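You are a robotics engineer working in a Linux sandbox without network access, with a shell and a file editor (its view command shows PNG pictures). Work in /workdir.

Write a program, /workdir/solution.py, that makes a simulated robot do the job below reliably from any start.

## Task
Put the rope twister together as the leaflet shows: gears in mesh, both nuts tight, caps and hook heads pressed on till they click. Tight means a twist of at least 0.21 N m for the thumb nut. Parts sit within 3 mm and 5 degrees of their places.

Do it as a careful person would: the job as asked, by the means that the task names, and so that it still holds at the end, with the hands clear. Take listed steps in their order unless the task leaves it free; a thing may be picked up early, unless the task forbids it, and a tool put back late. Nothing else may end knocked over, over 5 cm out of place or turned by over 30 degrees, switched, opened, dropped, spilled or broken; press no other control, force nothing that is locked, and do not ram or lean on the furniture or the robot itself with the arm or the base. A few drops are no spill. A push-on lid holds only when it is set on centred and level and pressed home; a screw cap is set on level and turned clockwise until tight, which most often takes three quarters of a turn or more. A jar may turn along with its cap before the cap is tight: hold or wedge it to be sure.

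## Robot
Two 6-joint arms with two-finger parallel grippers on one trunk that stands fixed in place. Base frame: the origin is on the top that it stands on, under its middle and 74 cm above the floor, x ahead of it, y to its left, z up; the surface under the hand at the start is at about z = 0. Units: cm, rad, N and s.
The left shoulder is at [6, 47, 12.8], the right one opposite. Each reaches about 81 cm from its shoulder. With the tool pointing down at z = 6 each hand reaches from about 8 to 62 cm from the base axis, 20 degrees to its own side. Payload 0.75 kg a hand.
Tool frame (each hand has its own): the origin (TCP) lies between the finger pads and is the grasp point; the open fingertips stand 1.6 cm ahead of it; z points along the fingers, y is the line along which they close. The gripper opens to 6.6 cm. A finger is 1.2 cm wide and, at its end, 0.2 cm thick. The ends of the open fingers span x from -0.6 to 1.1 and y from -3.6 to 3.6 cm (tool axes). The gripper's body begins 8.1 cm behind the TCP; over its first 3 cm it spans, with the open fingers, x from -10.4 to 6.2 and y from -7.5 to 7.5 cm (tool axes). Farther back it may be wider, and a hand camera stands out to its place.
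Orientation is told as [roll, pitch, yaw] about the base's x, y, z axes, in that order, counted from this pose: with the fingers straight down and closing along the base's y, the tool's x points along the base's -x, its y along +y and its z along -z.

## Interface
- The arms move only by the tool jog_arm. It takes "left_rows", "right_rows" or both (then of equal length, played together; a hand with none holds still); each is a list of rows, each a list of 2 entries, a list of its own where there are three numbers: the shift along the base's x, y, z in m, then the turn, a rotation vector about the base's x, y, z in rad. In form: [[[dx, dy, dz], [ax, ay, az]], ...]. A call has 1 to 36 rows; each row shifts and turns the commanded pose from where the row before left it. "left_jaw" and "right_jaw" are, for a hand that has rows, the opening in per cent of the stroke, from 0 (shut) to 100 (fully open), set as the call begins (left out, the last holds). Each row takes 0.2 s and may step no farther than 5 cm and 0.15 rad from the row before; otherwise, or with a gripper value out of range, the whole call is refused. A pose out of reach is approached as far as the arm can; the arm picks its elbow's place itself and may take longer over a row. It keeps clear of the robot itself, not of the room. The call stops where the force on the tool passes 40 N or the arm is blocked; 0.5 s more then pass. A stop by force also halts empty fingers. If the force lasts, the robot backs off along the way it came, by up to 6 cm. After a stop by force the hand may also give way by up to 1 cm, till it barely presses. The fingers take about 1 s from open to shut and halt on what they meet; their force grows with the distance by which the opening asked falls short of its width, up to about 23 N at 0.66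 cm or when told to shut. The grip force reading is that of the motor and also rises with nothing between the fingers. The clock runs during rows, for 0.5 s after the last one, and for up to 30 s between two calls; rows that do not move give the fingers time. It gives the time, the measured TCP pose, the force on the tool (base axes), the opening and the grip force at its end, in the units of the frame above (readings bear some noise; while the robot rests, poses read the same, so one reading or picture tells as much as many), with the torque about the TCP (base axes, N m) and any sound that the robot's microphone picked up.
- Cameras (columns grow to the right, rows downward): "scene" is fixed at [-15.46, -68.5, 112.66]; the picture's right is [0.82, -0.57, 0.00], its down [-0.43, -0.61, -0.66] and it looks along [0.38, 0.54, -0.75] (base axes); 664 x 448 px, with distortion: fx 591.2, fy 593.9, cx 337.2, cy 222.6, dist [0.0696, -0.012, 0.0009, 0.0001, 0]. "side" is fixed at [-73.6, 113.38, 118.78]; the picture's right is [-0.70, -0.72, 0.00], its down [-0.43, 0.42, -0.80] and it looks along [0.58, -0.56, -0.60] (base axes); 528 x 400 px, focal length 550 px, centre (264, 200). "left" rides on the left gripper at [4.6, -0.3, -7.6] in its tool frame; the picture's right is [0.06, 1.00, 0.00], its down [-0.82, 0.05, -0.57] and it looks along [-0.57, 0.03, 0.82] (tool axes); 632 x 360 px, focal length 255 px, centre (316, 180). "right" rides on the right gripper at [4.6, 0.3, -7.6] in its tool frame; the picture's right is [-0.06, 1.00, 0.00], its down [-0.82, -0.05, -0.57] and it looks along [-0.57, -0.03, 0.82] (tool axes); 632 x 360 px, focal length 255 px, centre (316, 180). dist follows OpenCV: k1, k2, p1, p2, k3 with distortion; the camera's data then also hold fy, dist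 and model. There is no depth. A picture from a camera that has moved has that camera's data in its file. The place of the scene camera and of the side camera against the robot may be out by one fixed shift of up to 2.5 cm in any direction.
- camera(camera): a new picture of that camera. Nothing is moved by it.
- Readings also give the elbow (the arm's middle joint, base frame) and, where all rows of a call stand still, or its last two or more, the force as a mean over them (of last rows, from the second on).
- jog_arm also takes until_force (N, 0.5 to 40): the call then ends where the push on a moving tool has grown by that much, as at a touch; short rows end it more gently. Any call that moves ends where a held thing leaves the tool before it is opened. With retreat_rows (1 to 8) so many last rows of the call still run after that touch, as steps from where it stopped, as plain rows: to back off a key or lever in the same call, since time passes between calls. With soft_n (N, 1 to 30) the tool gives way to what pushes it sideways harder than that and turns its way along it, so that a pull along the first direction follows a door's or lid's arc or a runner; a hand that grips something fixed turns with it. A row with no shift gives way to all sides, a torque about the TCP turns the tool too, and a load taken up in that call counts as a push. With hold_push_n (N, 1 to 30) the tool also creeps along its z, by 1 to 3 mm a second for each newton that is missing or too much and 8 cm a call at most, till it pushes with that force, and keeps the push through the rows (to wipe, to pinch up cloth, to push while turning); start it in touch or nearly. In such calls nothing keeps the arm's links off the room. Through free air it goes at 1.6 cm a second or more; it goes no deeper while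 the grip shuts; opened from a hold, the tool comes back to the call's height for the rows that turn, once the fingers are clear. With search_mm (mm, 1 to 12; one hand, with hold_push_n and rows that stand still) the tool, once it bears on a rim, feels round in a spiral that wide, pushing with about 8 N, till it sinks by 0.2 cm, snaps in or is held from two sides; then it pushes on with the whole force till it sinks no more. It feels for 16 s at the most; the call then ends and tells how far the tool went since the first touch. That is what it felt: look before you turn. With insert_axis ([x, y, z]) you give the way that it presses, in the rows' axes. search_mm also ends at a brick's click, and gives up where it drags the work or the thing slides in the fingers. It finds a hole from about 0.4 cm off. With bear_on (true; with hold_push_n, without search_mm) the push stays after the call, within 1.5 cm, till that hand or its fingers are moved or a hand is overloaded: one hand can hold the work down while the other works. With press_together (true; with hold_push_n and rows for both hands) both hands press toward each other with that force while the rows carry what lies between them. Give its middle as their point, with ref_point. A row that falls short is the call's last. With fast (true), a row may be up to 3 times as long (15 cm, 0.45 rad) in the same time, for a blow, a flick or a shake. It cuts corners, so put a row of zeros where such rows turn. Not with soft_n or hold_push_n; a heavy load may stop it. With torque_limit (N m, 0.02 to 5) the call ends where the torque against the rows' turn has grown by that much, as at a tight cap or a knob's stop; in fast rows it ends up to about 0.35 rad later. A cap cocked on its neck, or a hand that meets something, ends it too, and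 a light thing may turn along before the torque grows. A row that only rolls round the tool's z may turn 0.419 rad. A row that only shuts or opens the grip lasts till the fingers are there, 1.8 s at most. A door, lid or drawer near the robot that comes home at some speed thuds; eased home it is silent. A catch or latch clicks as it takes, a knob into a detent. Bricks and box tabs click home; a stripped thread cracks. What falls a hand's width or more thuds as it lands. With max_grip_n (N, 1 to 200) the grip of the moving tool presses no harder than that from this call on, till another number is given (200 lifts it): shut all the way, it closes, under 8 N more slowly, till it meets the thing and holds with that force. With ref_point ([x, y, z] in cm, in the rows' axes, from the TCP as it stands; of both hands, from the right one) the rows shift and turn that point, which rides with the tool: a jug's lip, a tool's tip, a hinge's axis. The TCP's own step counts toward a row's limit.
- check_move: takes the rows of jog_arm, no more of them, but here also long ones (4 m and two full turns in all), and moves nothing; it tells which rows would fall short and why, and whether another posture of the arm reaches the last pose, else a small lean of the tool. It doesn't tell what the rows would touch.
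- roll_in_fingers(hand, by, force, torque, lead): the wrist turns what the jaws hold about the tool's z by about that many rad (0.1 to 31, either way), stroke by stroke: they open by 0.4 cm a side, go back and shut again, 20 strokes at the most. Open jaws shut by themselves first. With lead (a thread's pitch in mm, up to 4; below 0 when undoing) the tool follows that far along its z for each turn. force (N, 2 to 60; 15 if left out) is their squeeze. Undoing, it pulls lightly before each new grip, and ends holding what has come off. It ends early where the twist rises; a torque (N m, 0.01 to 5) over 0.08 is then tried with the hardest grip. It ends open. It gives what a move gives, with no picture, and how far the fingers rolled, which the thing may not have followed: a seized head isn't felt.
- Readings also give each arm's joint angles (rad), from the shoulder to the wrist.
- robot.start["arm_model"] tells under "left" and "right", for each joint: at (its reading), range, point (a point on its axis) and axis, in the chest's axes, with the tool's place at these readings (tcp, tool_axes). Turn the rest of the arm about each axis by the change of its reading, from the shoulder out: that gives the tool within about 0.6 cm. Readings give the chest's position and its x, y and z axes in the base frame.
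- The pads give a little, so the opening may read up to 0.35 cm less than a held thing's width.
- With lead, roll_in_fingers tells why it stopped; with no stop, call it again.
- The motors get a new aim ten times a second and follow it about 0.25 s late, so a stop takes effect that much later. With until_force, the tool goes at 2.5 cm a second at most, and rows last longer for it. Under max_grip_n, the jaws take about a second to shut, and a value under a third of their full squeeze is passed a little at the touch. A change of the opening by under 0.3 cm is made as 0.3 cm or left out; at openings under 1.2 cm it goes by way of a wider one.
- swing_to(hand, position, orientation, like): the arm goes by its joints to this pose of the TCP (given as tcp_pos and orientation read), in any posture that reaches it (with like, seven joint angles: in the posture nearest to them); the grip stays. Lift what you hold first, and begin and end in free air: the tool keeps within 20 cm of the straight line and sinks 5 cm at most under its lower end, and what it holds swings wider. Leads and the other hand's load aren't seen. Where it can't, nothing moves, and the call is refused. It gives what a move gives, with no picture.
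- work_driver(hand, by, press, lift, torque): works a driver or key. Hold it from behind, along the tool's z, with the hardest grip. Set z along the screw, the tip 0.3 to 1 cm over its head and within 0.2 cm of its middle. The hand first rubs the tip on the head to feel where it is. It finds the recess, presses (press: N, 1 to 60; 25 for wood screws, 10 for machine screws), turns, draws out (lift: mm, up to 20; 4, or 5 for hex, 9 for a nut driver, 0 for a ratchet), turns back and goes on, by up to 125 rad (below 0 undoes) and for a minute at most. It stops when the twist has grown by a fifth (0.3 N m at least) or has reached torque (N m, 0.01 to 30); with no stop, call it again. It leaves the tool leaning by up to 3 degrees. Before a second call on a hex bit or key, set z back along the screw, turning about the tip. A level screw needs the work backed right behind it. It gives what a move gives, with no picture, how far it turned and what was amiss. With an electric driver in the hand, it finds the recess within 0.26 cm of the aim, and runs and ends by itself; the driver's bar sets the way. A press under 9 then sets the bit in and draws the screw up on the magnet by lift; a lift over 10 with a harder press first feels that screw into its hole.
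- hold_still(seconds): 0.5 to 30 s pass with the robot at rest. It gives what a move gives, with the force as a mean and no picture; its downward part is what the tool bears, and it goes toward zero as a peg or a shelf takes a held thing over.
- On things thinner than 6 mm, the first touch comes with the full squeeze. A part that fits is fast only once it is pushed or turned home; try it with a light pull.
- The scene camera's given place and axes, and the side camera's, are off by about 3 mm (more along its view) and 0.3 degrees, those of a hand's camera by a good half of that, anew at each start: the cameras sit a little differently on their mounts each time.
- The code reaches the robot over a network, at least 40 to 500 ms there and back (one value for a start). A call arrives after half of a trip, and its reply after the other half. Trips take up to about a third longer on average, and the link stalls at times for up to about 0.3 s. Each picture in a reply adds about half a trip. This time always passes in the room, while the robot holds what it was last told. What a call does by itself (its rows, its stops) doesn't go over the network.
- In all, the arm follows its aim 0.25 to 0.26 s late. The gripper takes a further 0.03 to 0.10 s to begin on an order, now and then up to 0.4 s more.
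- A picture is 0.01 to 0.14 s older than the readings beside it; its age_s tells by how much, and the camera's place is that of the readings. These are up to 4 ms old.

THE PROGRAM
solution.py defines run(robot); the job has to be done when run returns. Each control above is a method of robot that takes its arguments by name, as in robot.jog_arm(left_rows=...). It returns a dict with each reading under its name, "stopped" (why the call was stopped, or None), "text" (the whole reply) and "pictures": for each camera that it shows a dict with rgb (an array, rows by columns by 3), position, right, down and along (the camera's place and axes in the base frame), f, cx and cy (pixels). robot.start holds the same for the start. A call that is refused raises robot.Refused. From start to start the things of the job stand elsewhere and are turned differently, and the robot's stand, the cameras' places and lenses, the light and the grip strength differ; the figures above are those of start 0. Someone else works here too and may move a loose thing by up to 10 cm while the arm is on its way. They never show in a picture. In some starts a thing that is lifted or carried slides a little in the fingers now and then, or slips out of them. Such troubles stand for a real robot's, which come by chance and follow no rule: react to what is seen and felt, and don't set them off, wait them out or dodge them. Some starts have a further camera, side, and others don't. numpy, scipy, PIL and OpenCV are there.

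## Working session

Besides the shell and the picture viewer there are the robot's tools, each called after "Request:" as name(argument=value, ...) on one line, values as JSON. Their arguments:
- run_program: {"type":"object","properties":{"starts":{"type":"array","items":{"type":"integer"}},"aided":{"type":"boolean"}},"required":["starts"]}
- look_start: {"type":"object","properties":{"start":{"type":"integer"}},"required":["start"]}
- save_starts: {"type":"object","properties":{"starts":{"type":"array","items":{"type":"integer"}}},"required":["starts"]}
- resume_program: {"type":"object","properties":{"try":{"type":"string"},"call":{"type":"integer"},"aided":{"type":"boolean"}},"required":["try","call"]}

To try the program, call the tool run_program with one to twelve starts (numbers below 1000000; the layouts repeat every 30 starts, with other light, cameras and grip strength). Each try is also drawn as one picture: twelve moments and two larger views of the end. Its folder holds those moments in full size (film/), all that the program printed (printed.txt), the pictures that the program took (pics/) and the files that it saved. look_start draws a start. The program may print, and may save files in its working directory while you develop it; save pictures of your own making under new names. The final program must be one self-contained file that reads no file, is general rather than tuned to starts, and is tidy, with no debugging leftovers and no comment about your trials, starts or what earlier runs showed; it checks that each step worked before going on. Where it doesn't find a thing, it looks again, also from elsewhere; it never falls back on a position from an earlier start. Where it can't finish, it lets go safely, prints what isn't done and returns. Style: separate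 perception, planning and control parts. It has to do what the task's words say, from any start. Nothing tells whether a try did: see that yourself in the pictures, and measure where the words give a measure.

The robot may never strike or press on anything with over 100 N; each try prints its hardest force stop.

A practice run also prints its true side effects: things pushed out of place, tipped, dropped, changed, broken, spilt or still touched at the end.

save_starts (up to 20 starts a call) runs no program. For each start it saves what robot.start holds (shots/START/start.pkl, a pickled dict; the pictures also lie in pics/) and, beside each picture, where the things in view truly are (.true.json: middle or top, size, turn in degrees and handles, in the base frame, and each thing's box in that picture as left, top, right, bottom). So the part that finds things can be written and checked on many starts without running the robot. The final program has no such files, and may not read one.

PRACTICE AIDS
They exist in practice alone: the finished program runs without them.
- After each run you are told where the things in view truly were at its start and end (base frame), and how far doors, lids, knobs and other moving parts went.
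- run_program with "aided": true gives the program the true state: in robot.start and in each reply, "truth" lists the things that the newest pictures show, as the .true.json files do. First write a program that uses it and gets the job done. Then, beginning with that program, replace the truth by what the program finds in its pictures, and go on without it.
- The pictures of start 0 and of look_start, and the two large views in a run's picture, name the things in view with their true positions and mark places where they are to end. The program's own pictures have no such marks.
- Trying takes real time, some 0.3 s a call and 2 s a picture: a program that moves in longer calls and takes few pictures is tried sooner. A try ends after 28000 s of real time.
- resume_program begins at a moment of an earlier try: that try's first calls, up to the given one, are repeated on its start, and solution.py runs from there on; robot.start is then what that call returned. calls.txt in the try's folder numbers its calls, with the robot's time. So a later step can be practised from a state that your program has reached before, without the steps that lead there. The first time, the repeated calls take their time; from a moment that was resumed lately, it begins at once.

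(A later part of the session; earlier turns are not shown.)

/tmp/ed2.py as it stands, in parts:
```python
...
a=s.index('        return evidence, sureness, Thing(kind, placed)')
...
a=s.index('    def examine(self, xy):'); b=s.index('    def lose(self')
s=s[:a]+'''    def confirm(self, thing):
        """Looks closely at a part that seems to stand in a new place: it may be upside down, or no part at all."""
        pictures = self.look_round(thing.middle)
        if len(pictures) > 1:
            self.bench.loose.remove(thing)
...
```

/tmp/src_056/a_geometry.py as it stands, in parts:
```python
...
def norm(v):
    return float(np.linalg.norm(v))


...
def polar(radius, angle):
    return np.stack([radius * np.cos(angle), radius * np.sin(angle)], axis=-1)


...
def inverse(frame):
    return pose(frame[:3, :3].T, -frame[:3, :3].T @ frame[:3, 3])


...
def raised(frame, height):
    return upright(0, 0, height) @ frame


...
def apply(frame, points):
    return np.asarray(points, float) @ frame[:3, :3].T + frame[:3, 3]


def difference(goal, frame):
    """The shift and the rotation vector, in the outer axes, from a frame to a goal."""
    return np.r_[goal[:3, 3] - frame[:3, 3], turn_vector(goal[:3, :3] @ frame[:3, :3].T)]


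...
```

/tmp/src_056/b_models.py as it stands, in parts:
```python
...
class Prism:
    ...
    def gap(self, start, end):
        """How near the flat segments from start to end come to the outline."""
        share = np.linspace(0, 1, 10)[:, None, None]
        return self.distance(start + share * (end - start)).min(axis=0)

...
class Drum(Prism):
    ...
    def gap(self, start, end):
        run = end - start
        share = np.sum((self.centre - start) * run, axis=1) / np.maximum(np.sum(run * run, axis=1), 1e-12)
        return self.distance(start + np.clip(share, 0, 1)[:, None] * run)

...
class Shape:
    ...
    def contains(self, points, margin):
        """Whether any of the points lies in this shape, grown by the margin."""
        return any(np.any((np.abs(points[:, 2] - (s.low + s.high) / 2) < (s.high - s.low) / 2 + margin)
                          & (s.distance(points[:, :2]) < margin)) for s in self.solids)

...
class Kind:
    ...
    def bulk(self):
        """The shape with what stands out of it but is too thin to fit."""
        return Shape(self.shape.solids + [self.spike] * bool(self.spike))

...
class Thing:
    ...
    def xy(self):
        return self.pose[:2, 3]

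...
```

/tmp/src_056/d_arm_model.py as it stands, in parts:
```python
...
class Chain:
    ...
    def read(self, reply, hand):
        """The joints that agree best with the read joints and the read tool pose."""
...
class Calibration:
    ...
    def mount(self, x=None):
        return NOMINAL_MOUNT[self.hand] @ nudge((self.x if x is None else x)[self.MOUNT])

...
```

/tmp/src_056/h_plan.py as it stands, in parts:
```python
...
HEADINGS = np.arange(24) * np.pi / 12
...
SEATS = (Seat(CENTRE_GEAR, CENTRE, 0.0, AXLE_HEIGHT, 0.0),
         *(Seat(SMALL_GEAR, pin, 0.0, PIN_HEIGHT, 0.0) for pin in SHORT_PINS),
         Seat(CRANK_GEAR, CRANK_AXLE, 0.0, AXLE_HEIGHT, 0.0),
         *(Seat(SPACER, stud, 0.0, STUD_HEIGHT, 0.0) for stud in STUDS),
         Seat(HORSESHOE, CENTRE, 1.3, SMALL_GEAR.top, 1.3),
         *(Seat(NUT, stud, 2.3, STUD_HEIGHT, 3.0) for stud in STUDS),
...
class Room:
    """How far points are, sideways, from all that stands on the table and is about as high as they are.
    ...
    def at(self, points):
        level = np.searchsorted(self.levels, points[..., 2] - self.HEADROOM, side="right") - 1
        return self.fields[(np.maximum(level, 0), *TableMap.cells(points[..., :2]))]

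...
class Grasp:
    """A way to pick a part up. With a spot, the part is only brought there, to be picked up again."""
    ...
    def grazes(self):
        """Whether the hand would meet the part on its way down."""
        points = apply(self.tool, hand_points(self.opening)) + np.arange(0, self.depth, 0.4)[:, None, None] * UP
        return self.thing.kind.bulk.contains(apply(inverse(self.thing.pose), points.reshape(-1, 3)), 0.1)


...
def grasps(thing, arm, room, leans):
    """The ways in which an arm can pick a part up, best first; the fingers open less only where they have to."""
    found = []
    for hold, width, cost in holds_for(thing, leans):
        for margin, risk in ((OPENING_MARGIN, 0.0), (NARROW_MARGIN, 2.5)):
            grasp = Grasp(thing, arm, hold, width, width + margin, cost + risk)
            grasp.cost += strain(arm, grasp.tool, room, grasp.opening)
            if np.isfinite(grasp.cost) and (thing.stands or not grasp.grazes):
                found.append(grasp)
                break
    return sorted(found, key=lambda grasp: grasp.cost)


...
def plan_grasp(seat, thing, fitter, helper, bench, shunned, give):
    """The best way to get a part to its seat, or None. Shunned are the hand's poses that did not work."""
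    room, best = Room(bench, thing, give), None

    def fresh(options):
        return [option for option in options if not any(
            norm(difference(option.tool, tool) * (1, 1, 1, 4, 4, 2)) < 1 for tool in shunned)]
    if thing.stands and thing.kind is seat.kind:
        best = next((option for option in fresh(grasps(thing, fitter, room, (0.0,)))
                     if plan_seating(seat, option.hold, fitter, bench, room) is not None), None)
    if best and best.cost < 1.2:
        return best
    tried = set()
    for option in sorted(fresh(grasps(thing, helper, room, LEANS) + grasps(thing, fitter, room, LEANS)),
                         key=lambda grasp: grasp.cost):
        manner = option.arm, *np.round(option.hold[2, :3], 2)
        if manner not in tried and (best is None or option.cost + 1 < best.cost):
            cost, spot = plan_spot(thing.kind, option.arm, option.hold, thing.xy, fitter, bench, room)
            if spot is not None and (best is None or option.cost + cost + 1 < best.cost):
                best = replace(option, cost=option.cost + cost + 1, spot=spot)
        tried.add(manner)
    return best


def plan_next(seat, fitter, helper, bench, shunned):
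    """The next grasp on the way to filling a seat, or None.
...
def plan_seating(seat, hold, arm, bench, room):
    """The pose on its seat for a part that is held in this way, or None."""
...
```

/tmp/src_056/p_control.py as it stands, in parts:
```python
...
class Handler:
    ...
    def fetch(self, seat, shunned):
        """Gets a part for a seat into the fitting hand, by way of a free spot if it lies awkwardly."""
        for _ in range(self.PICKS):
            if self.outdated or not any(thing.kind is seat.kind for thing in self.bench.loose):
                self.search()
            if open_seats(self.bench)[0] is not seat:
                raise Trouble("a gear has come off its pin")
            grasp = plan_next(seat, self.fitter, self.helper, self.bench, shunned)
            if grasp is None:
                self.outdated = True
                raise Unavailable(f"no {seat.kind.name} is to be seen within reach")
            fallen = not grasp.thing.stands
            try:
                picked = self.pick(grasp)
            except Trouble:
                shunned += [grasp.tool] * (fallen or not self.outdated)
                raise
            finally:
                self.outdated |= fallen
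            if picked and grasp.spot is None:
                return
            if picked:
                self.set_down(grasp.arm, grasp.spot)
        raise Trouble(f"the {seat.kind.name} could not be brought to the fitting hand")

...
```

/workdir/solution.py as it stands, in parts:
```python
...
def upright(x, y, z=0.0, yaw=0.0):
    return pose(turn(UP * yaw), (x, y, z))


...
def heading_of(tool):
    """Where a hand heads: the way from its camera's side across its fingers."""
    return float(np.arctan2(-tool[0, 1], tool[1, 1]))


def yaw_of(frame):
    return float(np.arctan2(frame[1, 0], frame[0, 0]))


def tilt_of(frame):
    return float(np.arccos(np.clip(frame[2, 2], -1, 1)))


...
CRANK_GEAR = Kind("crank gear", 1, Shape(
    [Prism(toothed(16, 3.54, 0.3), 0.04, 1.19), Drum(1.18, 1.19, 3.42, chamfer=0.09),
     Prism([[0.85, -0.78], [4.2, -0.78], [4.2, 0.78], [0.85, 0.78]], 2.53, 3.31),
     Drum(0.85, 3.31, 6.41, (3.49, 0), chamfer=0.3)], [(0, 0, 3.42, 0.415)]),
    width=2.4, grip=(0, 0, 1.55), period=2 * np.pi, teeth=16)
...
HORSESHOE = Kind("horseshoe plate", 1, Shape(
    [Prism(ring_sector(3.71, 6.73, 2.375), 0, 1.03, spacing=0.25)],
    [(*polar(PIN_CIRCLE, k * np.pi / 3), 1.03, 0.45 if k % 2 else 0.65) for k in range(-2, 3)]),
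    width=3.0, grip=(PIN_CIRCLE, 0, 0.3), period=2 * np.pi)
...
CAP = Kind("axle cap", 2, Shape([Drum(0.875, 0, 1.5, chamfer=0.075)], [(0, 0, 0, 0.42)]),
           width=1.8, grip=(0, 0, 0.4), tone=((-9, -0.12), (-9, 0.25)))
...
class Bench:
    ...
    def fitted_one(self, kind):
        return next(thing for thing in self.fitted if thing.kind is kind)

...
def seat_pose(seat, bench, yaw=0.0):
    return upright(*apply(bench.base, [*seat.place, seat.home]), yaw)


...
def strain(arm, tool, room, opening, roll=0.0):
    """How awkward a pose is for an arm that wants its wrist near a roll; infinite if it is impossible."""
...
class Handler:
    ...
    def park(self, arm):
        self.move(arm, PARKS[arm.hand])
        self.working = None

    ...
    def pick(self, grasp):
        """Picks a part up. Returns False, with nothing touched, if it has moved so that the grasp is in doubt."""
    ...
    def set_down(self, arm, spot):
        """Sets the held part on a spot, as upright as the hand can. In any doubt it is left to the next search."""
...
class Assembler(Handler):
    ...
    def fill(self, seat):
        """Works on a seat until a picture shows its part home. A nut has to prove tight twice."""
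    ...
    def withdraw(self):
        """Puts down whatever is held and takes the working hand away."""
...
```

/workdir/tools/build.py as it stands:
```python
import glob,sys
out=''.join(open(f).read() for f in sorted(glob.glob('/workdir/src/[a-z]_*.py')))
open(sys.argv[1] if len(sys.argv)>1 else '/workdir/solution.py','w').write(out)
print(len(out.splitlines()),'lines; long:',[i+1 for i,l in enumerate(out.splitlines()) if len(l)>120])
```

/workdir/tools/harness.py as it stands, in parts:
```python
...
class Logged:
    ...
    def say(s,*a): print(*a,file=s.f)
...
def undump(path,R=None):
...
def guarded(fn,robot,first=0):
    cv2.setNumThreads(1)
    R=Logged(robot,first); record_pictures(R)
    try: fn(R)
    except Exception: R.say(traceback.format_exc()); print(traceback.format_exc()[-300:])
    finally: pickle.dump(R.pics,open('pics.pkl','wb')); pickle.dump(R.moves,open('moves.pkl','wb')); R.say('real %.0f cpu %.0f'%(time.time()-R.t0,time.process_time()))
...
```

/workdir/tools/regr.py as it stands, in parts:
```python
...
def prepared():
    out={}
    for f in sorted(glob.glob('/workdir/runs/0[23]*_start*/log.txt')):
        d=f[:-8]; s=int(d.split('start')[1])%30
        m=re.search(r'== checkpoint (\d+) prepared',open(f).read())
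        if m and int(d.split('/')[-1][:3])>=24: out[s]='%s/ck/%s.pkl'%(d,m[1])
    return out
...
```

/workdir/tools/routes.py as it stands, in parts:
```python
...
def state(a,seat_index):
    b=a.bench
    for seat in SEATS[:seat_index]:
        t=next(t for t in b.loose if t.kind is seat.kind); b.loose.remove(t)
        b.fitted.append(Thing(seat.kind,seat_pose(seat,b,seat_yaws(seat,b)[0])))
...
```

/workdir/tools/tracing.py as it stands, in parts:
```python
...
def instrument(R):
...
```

View /tmp/a.png

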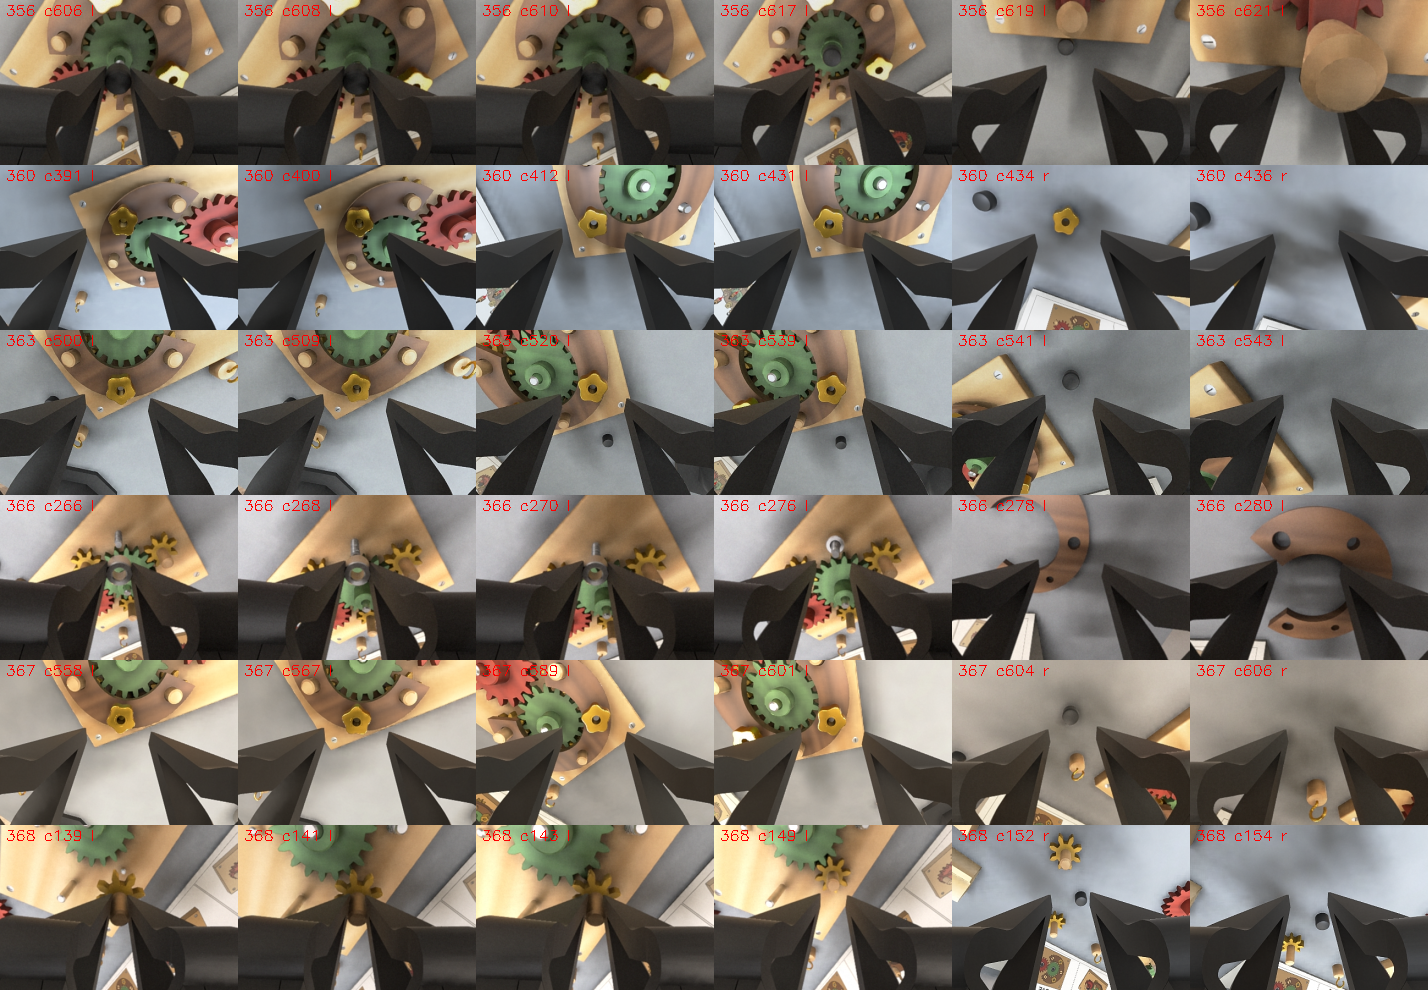

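View /tmp/b.png

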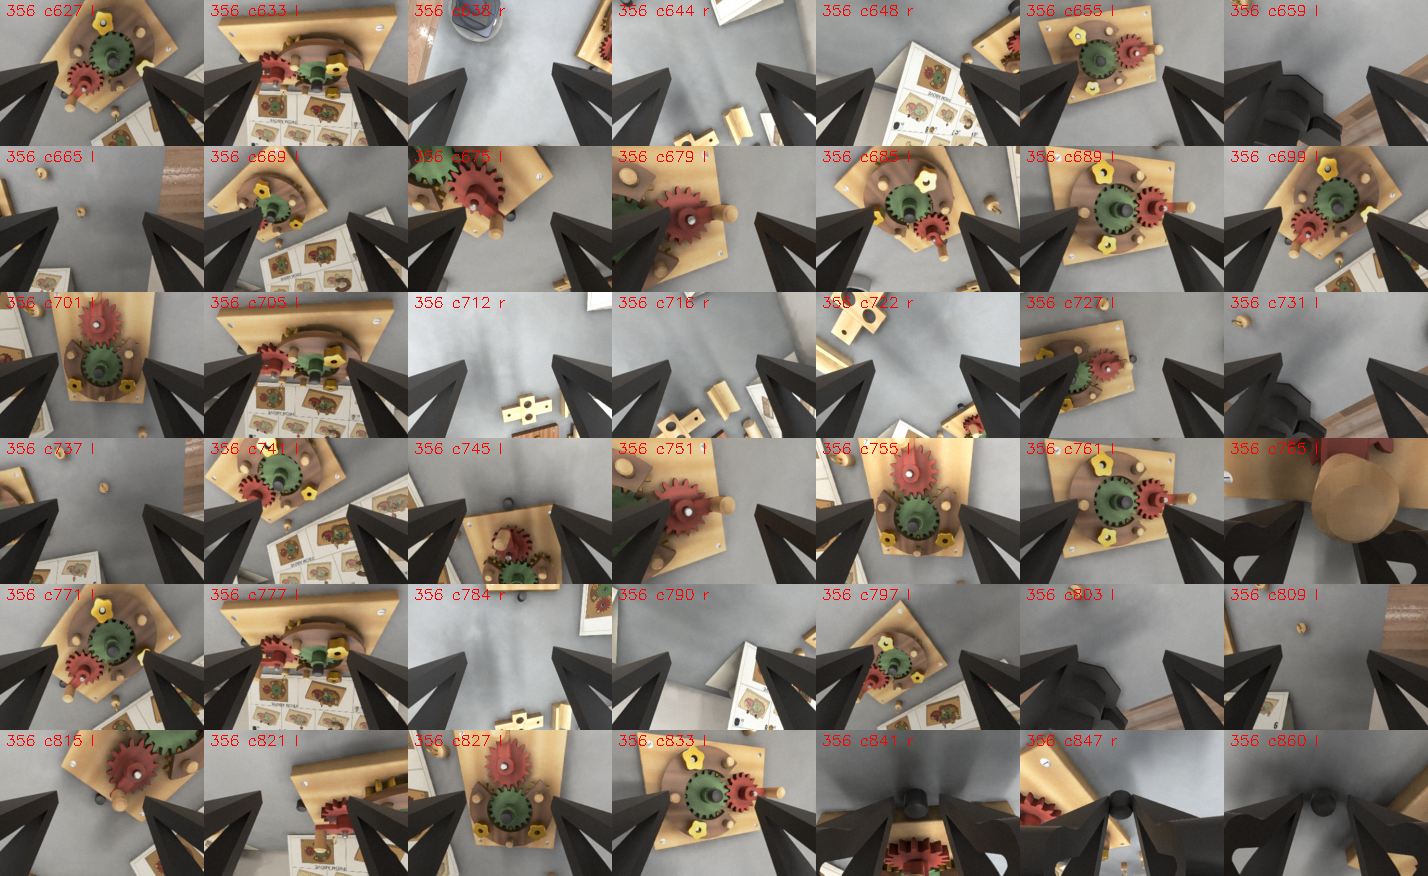

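```bash
cd /workdir
python3 - <<'E'
p='src/h_plan.py'; s=open(p).read()
old='''        return self.thing.kind.bulk.contains(apply(inverse(self.thing.pose), points.reshape(-1, 3)), 0.1)
'''
assert old in s
s=s.replace(old,old+'''
    def hidden(self, room):
        """The share of a standing part that other things hide from the camera before the fingers come down."""
        eye = (raised(self.tool, self.depth) @ self.arm.calibration.mount())[:3, 3]
        rim = np.c_[self.thing.xy + polar(self.thing.kind.shape.radius, HEADINGS[::3]), np.full(8, self.thing.top)]
        sights = rim + np.linspace(0.1, 0.9, 17)[:, None, None] * (eye - rim)
        return np.mean(room.at(sights).min(axis=0) < 0) * self.thing.stands
''')
old='''                found.append(grasp)
'''
assert s.count(old)==1
s=s.replace(old,'''                found.append(replace(grasp, cost=grasp.cost + 4 * grasp.hidden(room)))
''')
old='''    """The best way to get a part to its seat, or None. Shunned are the hand's poses that did not work."""
'''
assert old in s
s=s.replace(old,'''    """The best way to get a part to its seat, or None. A pose of the hand that is shunned twice is ruled out."""
''')
old='''        return [option for option in options if not any(
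            norm(difference(option.tool, tool) * (1, 1, 1, 4, 4, 2)) < 1 for tool in shunned)]
'''
assert old in s
s=s.replace(old,'''        return [option for option in options
                if sum(norm(difference(option.tool, tool) * (1, 1, 1, 4, 4, 2)) < 1 for tool in shunned) < 2]
''')
open(p,'w').write(s)
p='src/p_control.py'; s=open(p).read()
old='''                shunned += [grasp.tool] * (fallen or not self.outdated)
'''
assert old in s
s=s.replace(old,'''                shunned += [grasp.tool] * (2 if fallen or not self.outdated else 1)
''')
open(p,'w').write(s)
E
grep -n "class Thing" -A42 src/*.py | cut -d- -f3- | head -60
cat > /tmp/hid.py <<'E'
import sys; sys.path.insert(0,'/workdir/tools')
from routes import *
H=Grasp.hidden
def one(item):
    s,f=item; a=undump(f); b=a.bench; out=[]; n=0
    for i,seat in enumerate(SEATS):
        for _ in range(3):
            Grasp.hidden=H; g=plan_next(seat,a.fitter,a.helper,b,[]); n+=1
            if g is None: out.append('NONE %s'%seat.kind.name); break
            room=Room(b,g.thing)
            tall=any(o.gap(g.thing)<9 for o in b.loose+b.fitted if o is not g.thing and o.top>g.thing.top+2) or g.thing.xy[0]>44
            if tall:
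                Grasp.hidden=lambda *x:0; o=plan_next(seat,a.fitter,a.helper,b,[]); Grasp.hidden=H
                if o.thing is not g.thing or not np.allclose(o.tool,g.tool):
                    out.append('%s%s %s h%.2f c%.1f -> %s%s h%.2f c%.1f%s'%(seat.kind.name[:4],o.thing.xy.round().astype(int),o.arm.hand[0],o.hidden(Room(b,o.thing)),o.cost,'' if o.thing is g.thing else 'other ',g.arm.hand[0],g.hidden(room),g.cost,' relay'*(g.spot is not None and o.spot is None)))
            b.loose.remove(g.thing)
            if g.spot is None:
                b.fitted.append(Thing(seat.kind,plan_seating(seat,g.hold,a.fitter,b,Room(b)))); break
            b.loose.append(Thing(seat.kind,g.spot))
    return s,n,out
if __name__=='__main__':
    N=0
    for s,n,out in mp.Pool(2).imap(one,sorted(prepared().items())):
        N+=n
        if out: print(s,' | '.join(out),flush=True)
    print(N,'grasps')
E
export OMP_NUM_THREADS=1 OPENBLAS_NUM_THREADS=1; time timeout 500 python3 /tmp/hid.py; grep "== checkpoint" runs/042_start251/log.txt | head -12
```

```text
src/b_models.py:266:class Thing:
    kind: Kind
    pose: np.ndarray

    @property
    def xy(self):
        return self.pose[:2, 3]

    @property
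    def middle(self):
        return apply(self.pose, UP * self.kind.top / 2)

    @property
    def top(self):
        return apply(self.pose, self.kind.bulk.corners)[:, 2].max()

    @property
    def stands(self):
        """Whether the thing stands upright on the table."""
        return tilt_of(self.pose) < 0.15 and self.pose[2, 3] < 0.6

    def covers(self, xy, margin=0.0):
        """Whether a spot lies under the thing, seen from above."""
        return self.kind.bulk.contains(apply(inverse(self.pose), [(*xy, z) for z in np.arange(0, self.top)]), margin)

    def gap(self, other):
        """About how far two things are apart, seen from above."""
        return norm((other.middle - self.middle)[:2]) - self.kind.shape.radius - other.kind.shape.radius

    def is_among(self, things):
        return any(other.kind is self.kind and norm(other.middle - self.middle) < 1 for other in things)
618 grasps
== checkpoint 82 prepared real 263 cpu 36
== checkpoint 111 filled 1 centre gear real 332 cpu 40
== checkpoint 156 filled 2 small gear real 458 cpu 54
== checkpoint 203 filled 3 small gear real 560 cpu 64
== checkpoint 254 filled 4 small gear real 662 cpu 73
== checkpoint 280 filled 5 crank gear real 857 cpu 103
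== checkpoint 310 filled 6 spacer real 912 cpu 107
== checkpoint 355 filled 7 spacer real 980 cpu 113
== checkpoint 382 filled 8 horseshoe plate real 1049 cpu 125
== checkpoint 488 filled 9 thumb nut real 1353 cpu 132
== checkpoint 615 filled 10 thumb nut real 1570 cpu 142
== checkpoint 661 filled 11 axle cap real 1650 cpu 148
real	7m4.986s
user	12m44.209s
sys	0m2.726s
```

```bash
cd /workdir && cat > /tmp/cap.py <<'E'
import sys; sys.path.insert(0,'/workdir/tools')
from routes import *
H=Grasp.hidden
a=undump(prepared()[26]); b=a.bench; state(a,10)
caps=sorted([t for t in b.loose if t.kind is CAP],key=lambda t:-t.xy[1]); b.loose.remove(caps[1]); t=caps[0]; print(t.xy,b.base[:2,3])
crank=b.fitted_one(CRANK_GEAR)
for yaw in (-100,-90,-84,-78):
    crank.pose=seat_pose(SEATS[4],b,np.radians(yaw)); out=[]
    for h in (lambda *x:0,H):
        Grasp.hidden=h; t0=time.time(); g=plan_next(SEATS[11],a.fitter,a.helper,b,[]); t0=time.time()-t0
        out.append('%s head %.0f lean %.2f hid %.2f cost %.1f relay %s %.1fs'%(g.arm.hand,np.degrees(heading_of(g.tool)),tilt_of(-g.tool),H(g,Room(b,t)),g.cost,g.spot is not None,t0))
    print(yaw,' -> '.join(out))
E
timeout 120 python3 /tmp/cap.py
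cat > /tmp/stub.py <<'E'
import sys; sys.path.insert(0,'/workdir/tools')
from tracing import *
def run(robot):
    def main(R):
        instrument(R)
        a=undump('/workdir/runs/042_start251/ck/355.pkl',R); b=a.bench; arm=a.fitter
        t=next(t for t in b.loose if t.kind is HORSESHOE)
        g=plan_next(SEATS[7],a.fitter,a.helper,b,[]); assert a.pick(g)
        yaw=yaw_of(t.pose); room=Room(b)
        spots=[upright(x,y,0,yaw) for x in (58,57,56,55) for y in np.arange(42.5,50,.5)]
        spot=next(s for s in spots if np.isfinite(strain(arm,s@g.hold,room,g.opening)) and room.at(np.r_[s[:2,3],0][None])[0]>HORSESHOE.shape.radius+.8)
        a.set_down(arm,spot); a.park(arm); R.camera(camera='scene')
        R.say('NICHE',[x for x in R.truth or [] if 'horse' in x['name']][:1])
        a.fill(SEATS[7]); a.withdraw()
    guarded(main,robot,355)
E
cp /tmp/stub.py solution.py; head -3 tools/tracing.py
```

```text
[35.373  2.022] [35.573 15.554]
-100 left head -90 lean 0.00 hid 1.00 cost 2.8 relay False 0.9s -> right head 90 lean 0.35 hid 0.00 cost 3.4 relay True 1.1s
-90 left head -90 lean 0.00 hid 0.88 cost 2.8 relay False 0.7s -> right head 90 lean 0.35 hid 0.00 cost 3.4 relay True 0.8s
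-84 left head -90 lean 0.00 hid 0.50 cost 2.8 relay False 0.7s -> right head 90 lean 0.35 hid 0.00 cost 3.4 relay True 1.2s
-78 left head -90 lean 0.00 hid 0.12 cost 2.8 relay False 0.8s -> left head -90 lean 0.00 hid 0.12 cost 3.3 relay False 1.1s
from harness import *
import functools
TN={'spacer':'plate spacer'}
```

Request:
resume_program(try="042_start251", call=355, aided=true)

```text
start 251: the program ran to its end; ended at 738 s after 60 calls; force stops 0; side effects: none; picture: runs/057_start251/film.png
truly, at the start (base frame, cm): centre gear middle [25.3, 39.6, 1.7], turned -53.0 degrees; crank gear middle [44.4, 28.5, 3.2], turned 67.0 degrees; horseshoe plate middle [49.6, 46.7, 0.5], turned 107.0 degrees; small gear middle [32.1, -20.9, 2.0], turned 96.0 degrees; small gear middle [21.0, -10.4, 2.0], turned -178.0 degrees; small gear middle [46.2, -12.4, 2.0], turned -111.0 degrees; plate spacer middle [8.4, 34.7, 0.7], turned 69.0 degrees; plate spacer middle [47.6, 13.9, 0.7], turned 173.0 degrees; hook head middle [17.1, 16.5, 2.1], turned -1.0 degrees; hook head middle [15.0, 9.7, 2.1], turned -168.0 degrees; hook head middle [16.3, -0.8, 2.1], turned -24.0 degrees; thumb nut middle [21.0, 5.4, 0.9], turned -56.0 degrees; axle cap middle [46.9, -17.3, 0.8], turned -87.0 degrees; thumb nut middle [48.2, -5.2, 0.9], turned 151.0 degrees; axle cap middle [58.1, -14.1, 0.8], turned -113.0 degrees; guide bridge middle [31.5, -30.8, 1.1], turned -90.0 degrees
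truly, at the end (base frame, cm): centre gear middle [34.5, 14.8, 3.5], turned -121.0 degrees; crank gear middle [34.4, 7.6, 5.0], turned -111.0 degrees; horseshoe plate middle [34.5, 15.6, 3.6], turned -90.0 degrees; small gear middle [34.5, 19.9, 3.8], turned 140.0 degrees; small gear middle [39.0, 12.1, 3.8], turned -161.0 degrees; small gear middle [30.0, 12.1, 3.8], turned -103.0 degrees; hook head middle [17.1, 16.5, 2.1], turned -1.0 degrees; hook head middle [15.0, 9.7, 2.1], turned -168.0 degrees; hook head middle [16.3, -0.8, 2.1], turned -24.0 degrees; thumb nut middle [21.0, 5.4, 0.9], turned -56.0 degrees; axle cap middle [46.9, -17.3, 0.8], turned -87.0 degrees; thumb nut middle [48.2, -5.2, 0.9], turned 151.0 degrees; axle cap middle [58.1, -14.1, 0.8], turned -113.0 degrees; guide bridge middle [31.5, -30.8, 1.1], turned -90.0 degrees; grooved backer middle [44.5, -31.0, 1.5], turned -90.0 degrees; dowel blank middle [47.0, -52.7, 2.8], turned -90.0 degrees
```

```bash
cd /workdir && python3 tools/build.py && rm -rf /tmp/src_058 && cp -r src /tmp/src_058 && cp solution.py candidate_058.py.txt && diff fallback_056.py.txt solution.py; grep -n "PICK\|SETDOWN\|NICHE\|TROUBLE\|route\|LOWER\|INSPECT\|STOP\|stopped\|Error" runs/057_start251/log.txt | cut -c1-220
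```

```text
2469 lines; long: []
1604a1605,1611
>     def hidden(self, room):
>         """The share of a standing part that other things hide from the camera before the fingers come down."""
>         eye = (raised(self.tool, self.depth) @ self.arm.calibration.mount())[:3, 3]
>         rim = np.c_[self.thing.xy + polar(self.thing.kind.shape.radius, HEADINGS[::3]), np.full(8, self.thing.top)]
>         sights = rim + np.linspace(0.1, 0.9, 17)[:, None, None] * (eye - rim)
>         return np.mean(room.at(sights).min(axis=0) < 0) * self.thing.stands
> 
1625c1632
<                 found.append(grasp)
---
>                 found.append(replace(grasp, cost=grasp.cost + 4 * grasp.hidden(room)))
1651c1658
<     """The best way to get a part to its seat, or None. Shunned are the hand's poses that did not work."""
---
>     """The best way to get a part to its seat, or None. A pose of the hand that is shunned twice is ruled out."""
1655,1656c1662,1663
<         return [option for option in options if not any(
<             norm(difference(option.tool, tool) * (1, 1, 1, 4, 4, 2)) < 1 for tool in shunned)]
---
>         return [option for option in options
>                 if sum(norm(difference(option.tool, tool) * (1, 1, 1, 4, 4, 2)) < 1 for tool in shunned) < 2]
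2234c2241
<                 shunned += [grasp.tool] * (fallen or not self.outdated)
---
>                 shunned += [grasp.tool] * (2 if fallen or not self.outdated else 1)
1:PICK horseshoe plate left [48.48 49.00 0.00] yaw -72 tilt 0.0 lean 0.00 wt 0.00 op 1.6 cost 0.0 
19:SETDOWN [58.00 48.50 0.00] yaw -72 tilt 0.0
20:  route clearance [ 2.7  4.5  9.   0.2 -0.2]
29:  route clearance [-0.8 -0.2  9. ]
31:NICHE [{'name': 'horseshoe plate', 'centre': [59.0, 46.1, 0.5], 'size': [11.5, 13.4, 1.0], 'yaw': 107.0, 'tilt': 0, 'foot_top_z': [0.0, 1.0]}]
32:PICK horseshoe plate left [57.88 48.60 0.00] yaw -72 tilt 0.0 lean 0.00 wt 0.00 op 1.6 cost 2.8 
33:  route clearance [ 9.   0.2 -0.2]
50:  route clearance [-0.5  0.2  9.   9.   9. ]
65:LOWER horseshoe plate False h 2.44 (0.8 -0.6 24.4|-4 -24 -2)
83:LOWER horseshoe plate True h -0.18 (-1.3 -0.4 -1.8|-2 -6 -3)
88:INSPECT horseshoe plate h 0.00 tilt 0.5 0.85 TRUE [34.5, 15.6, 3.6] yaw -90.0 tilt 0
```

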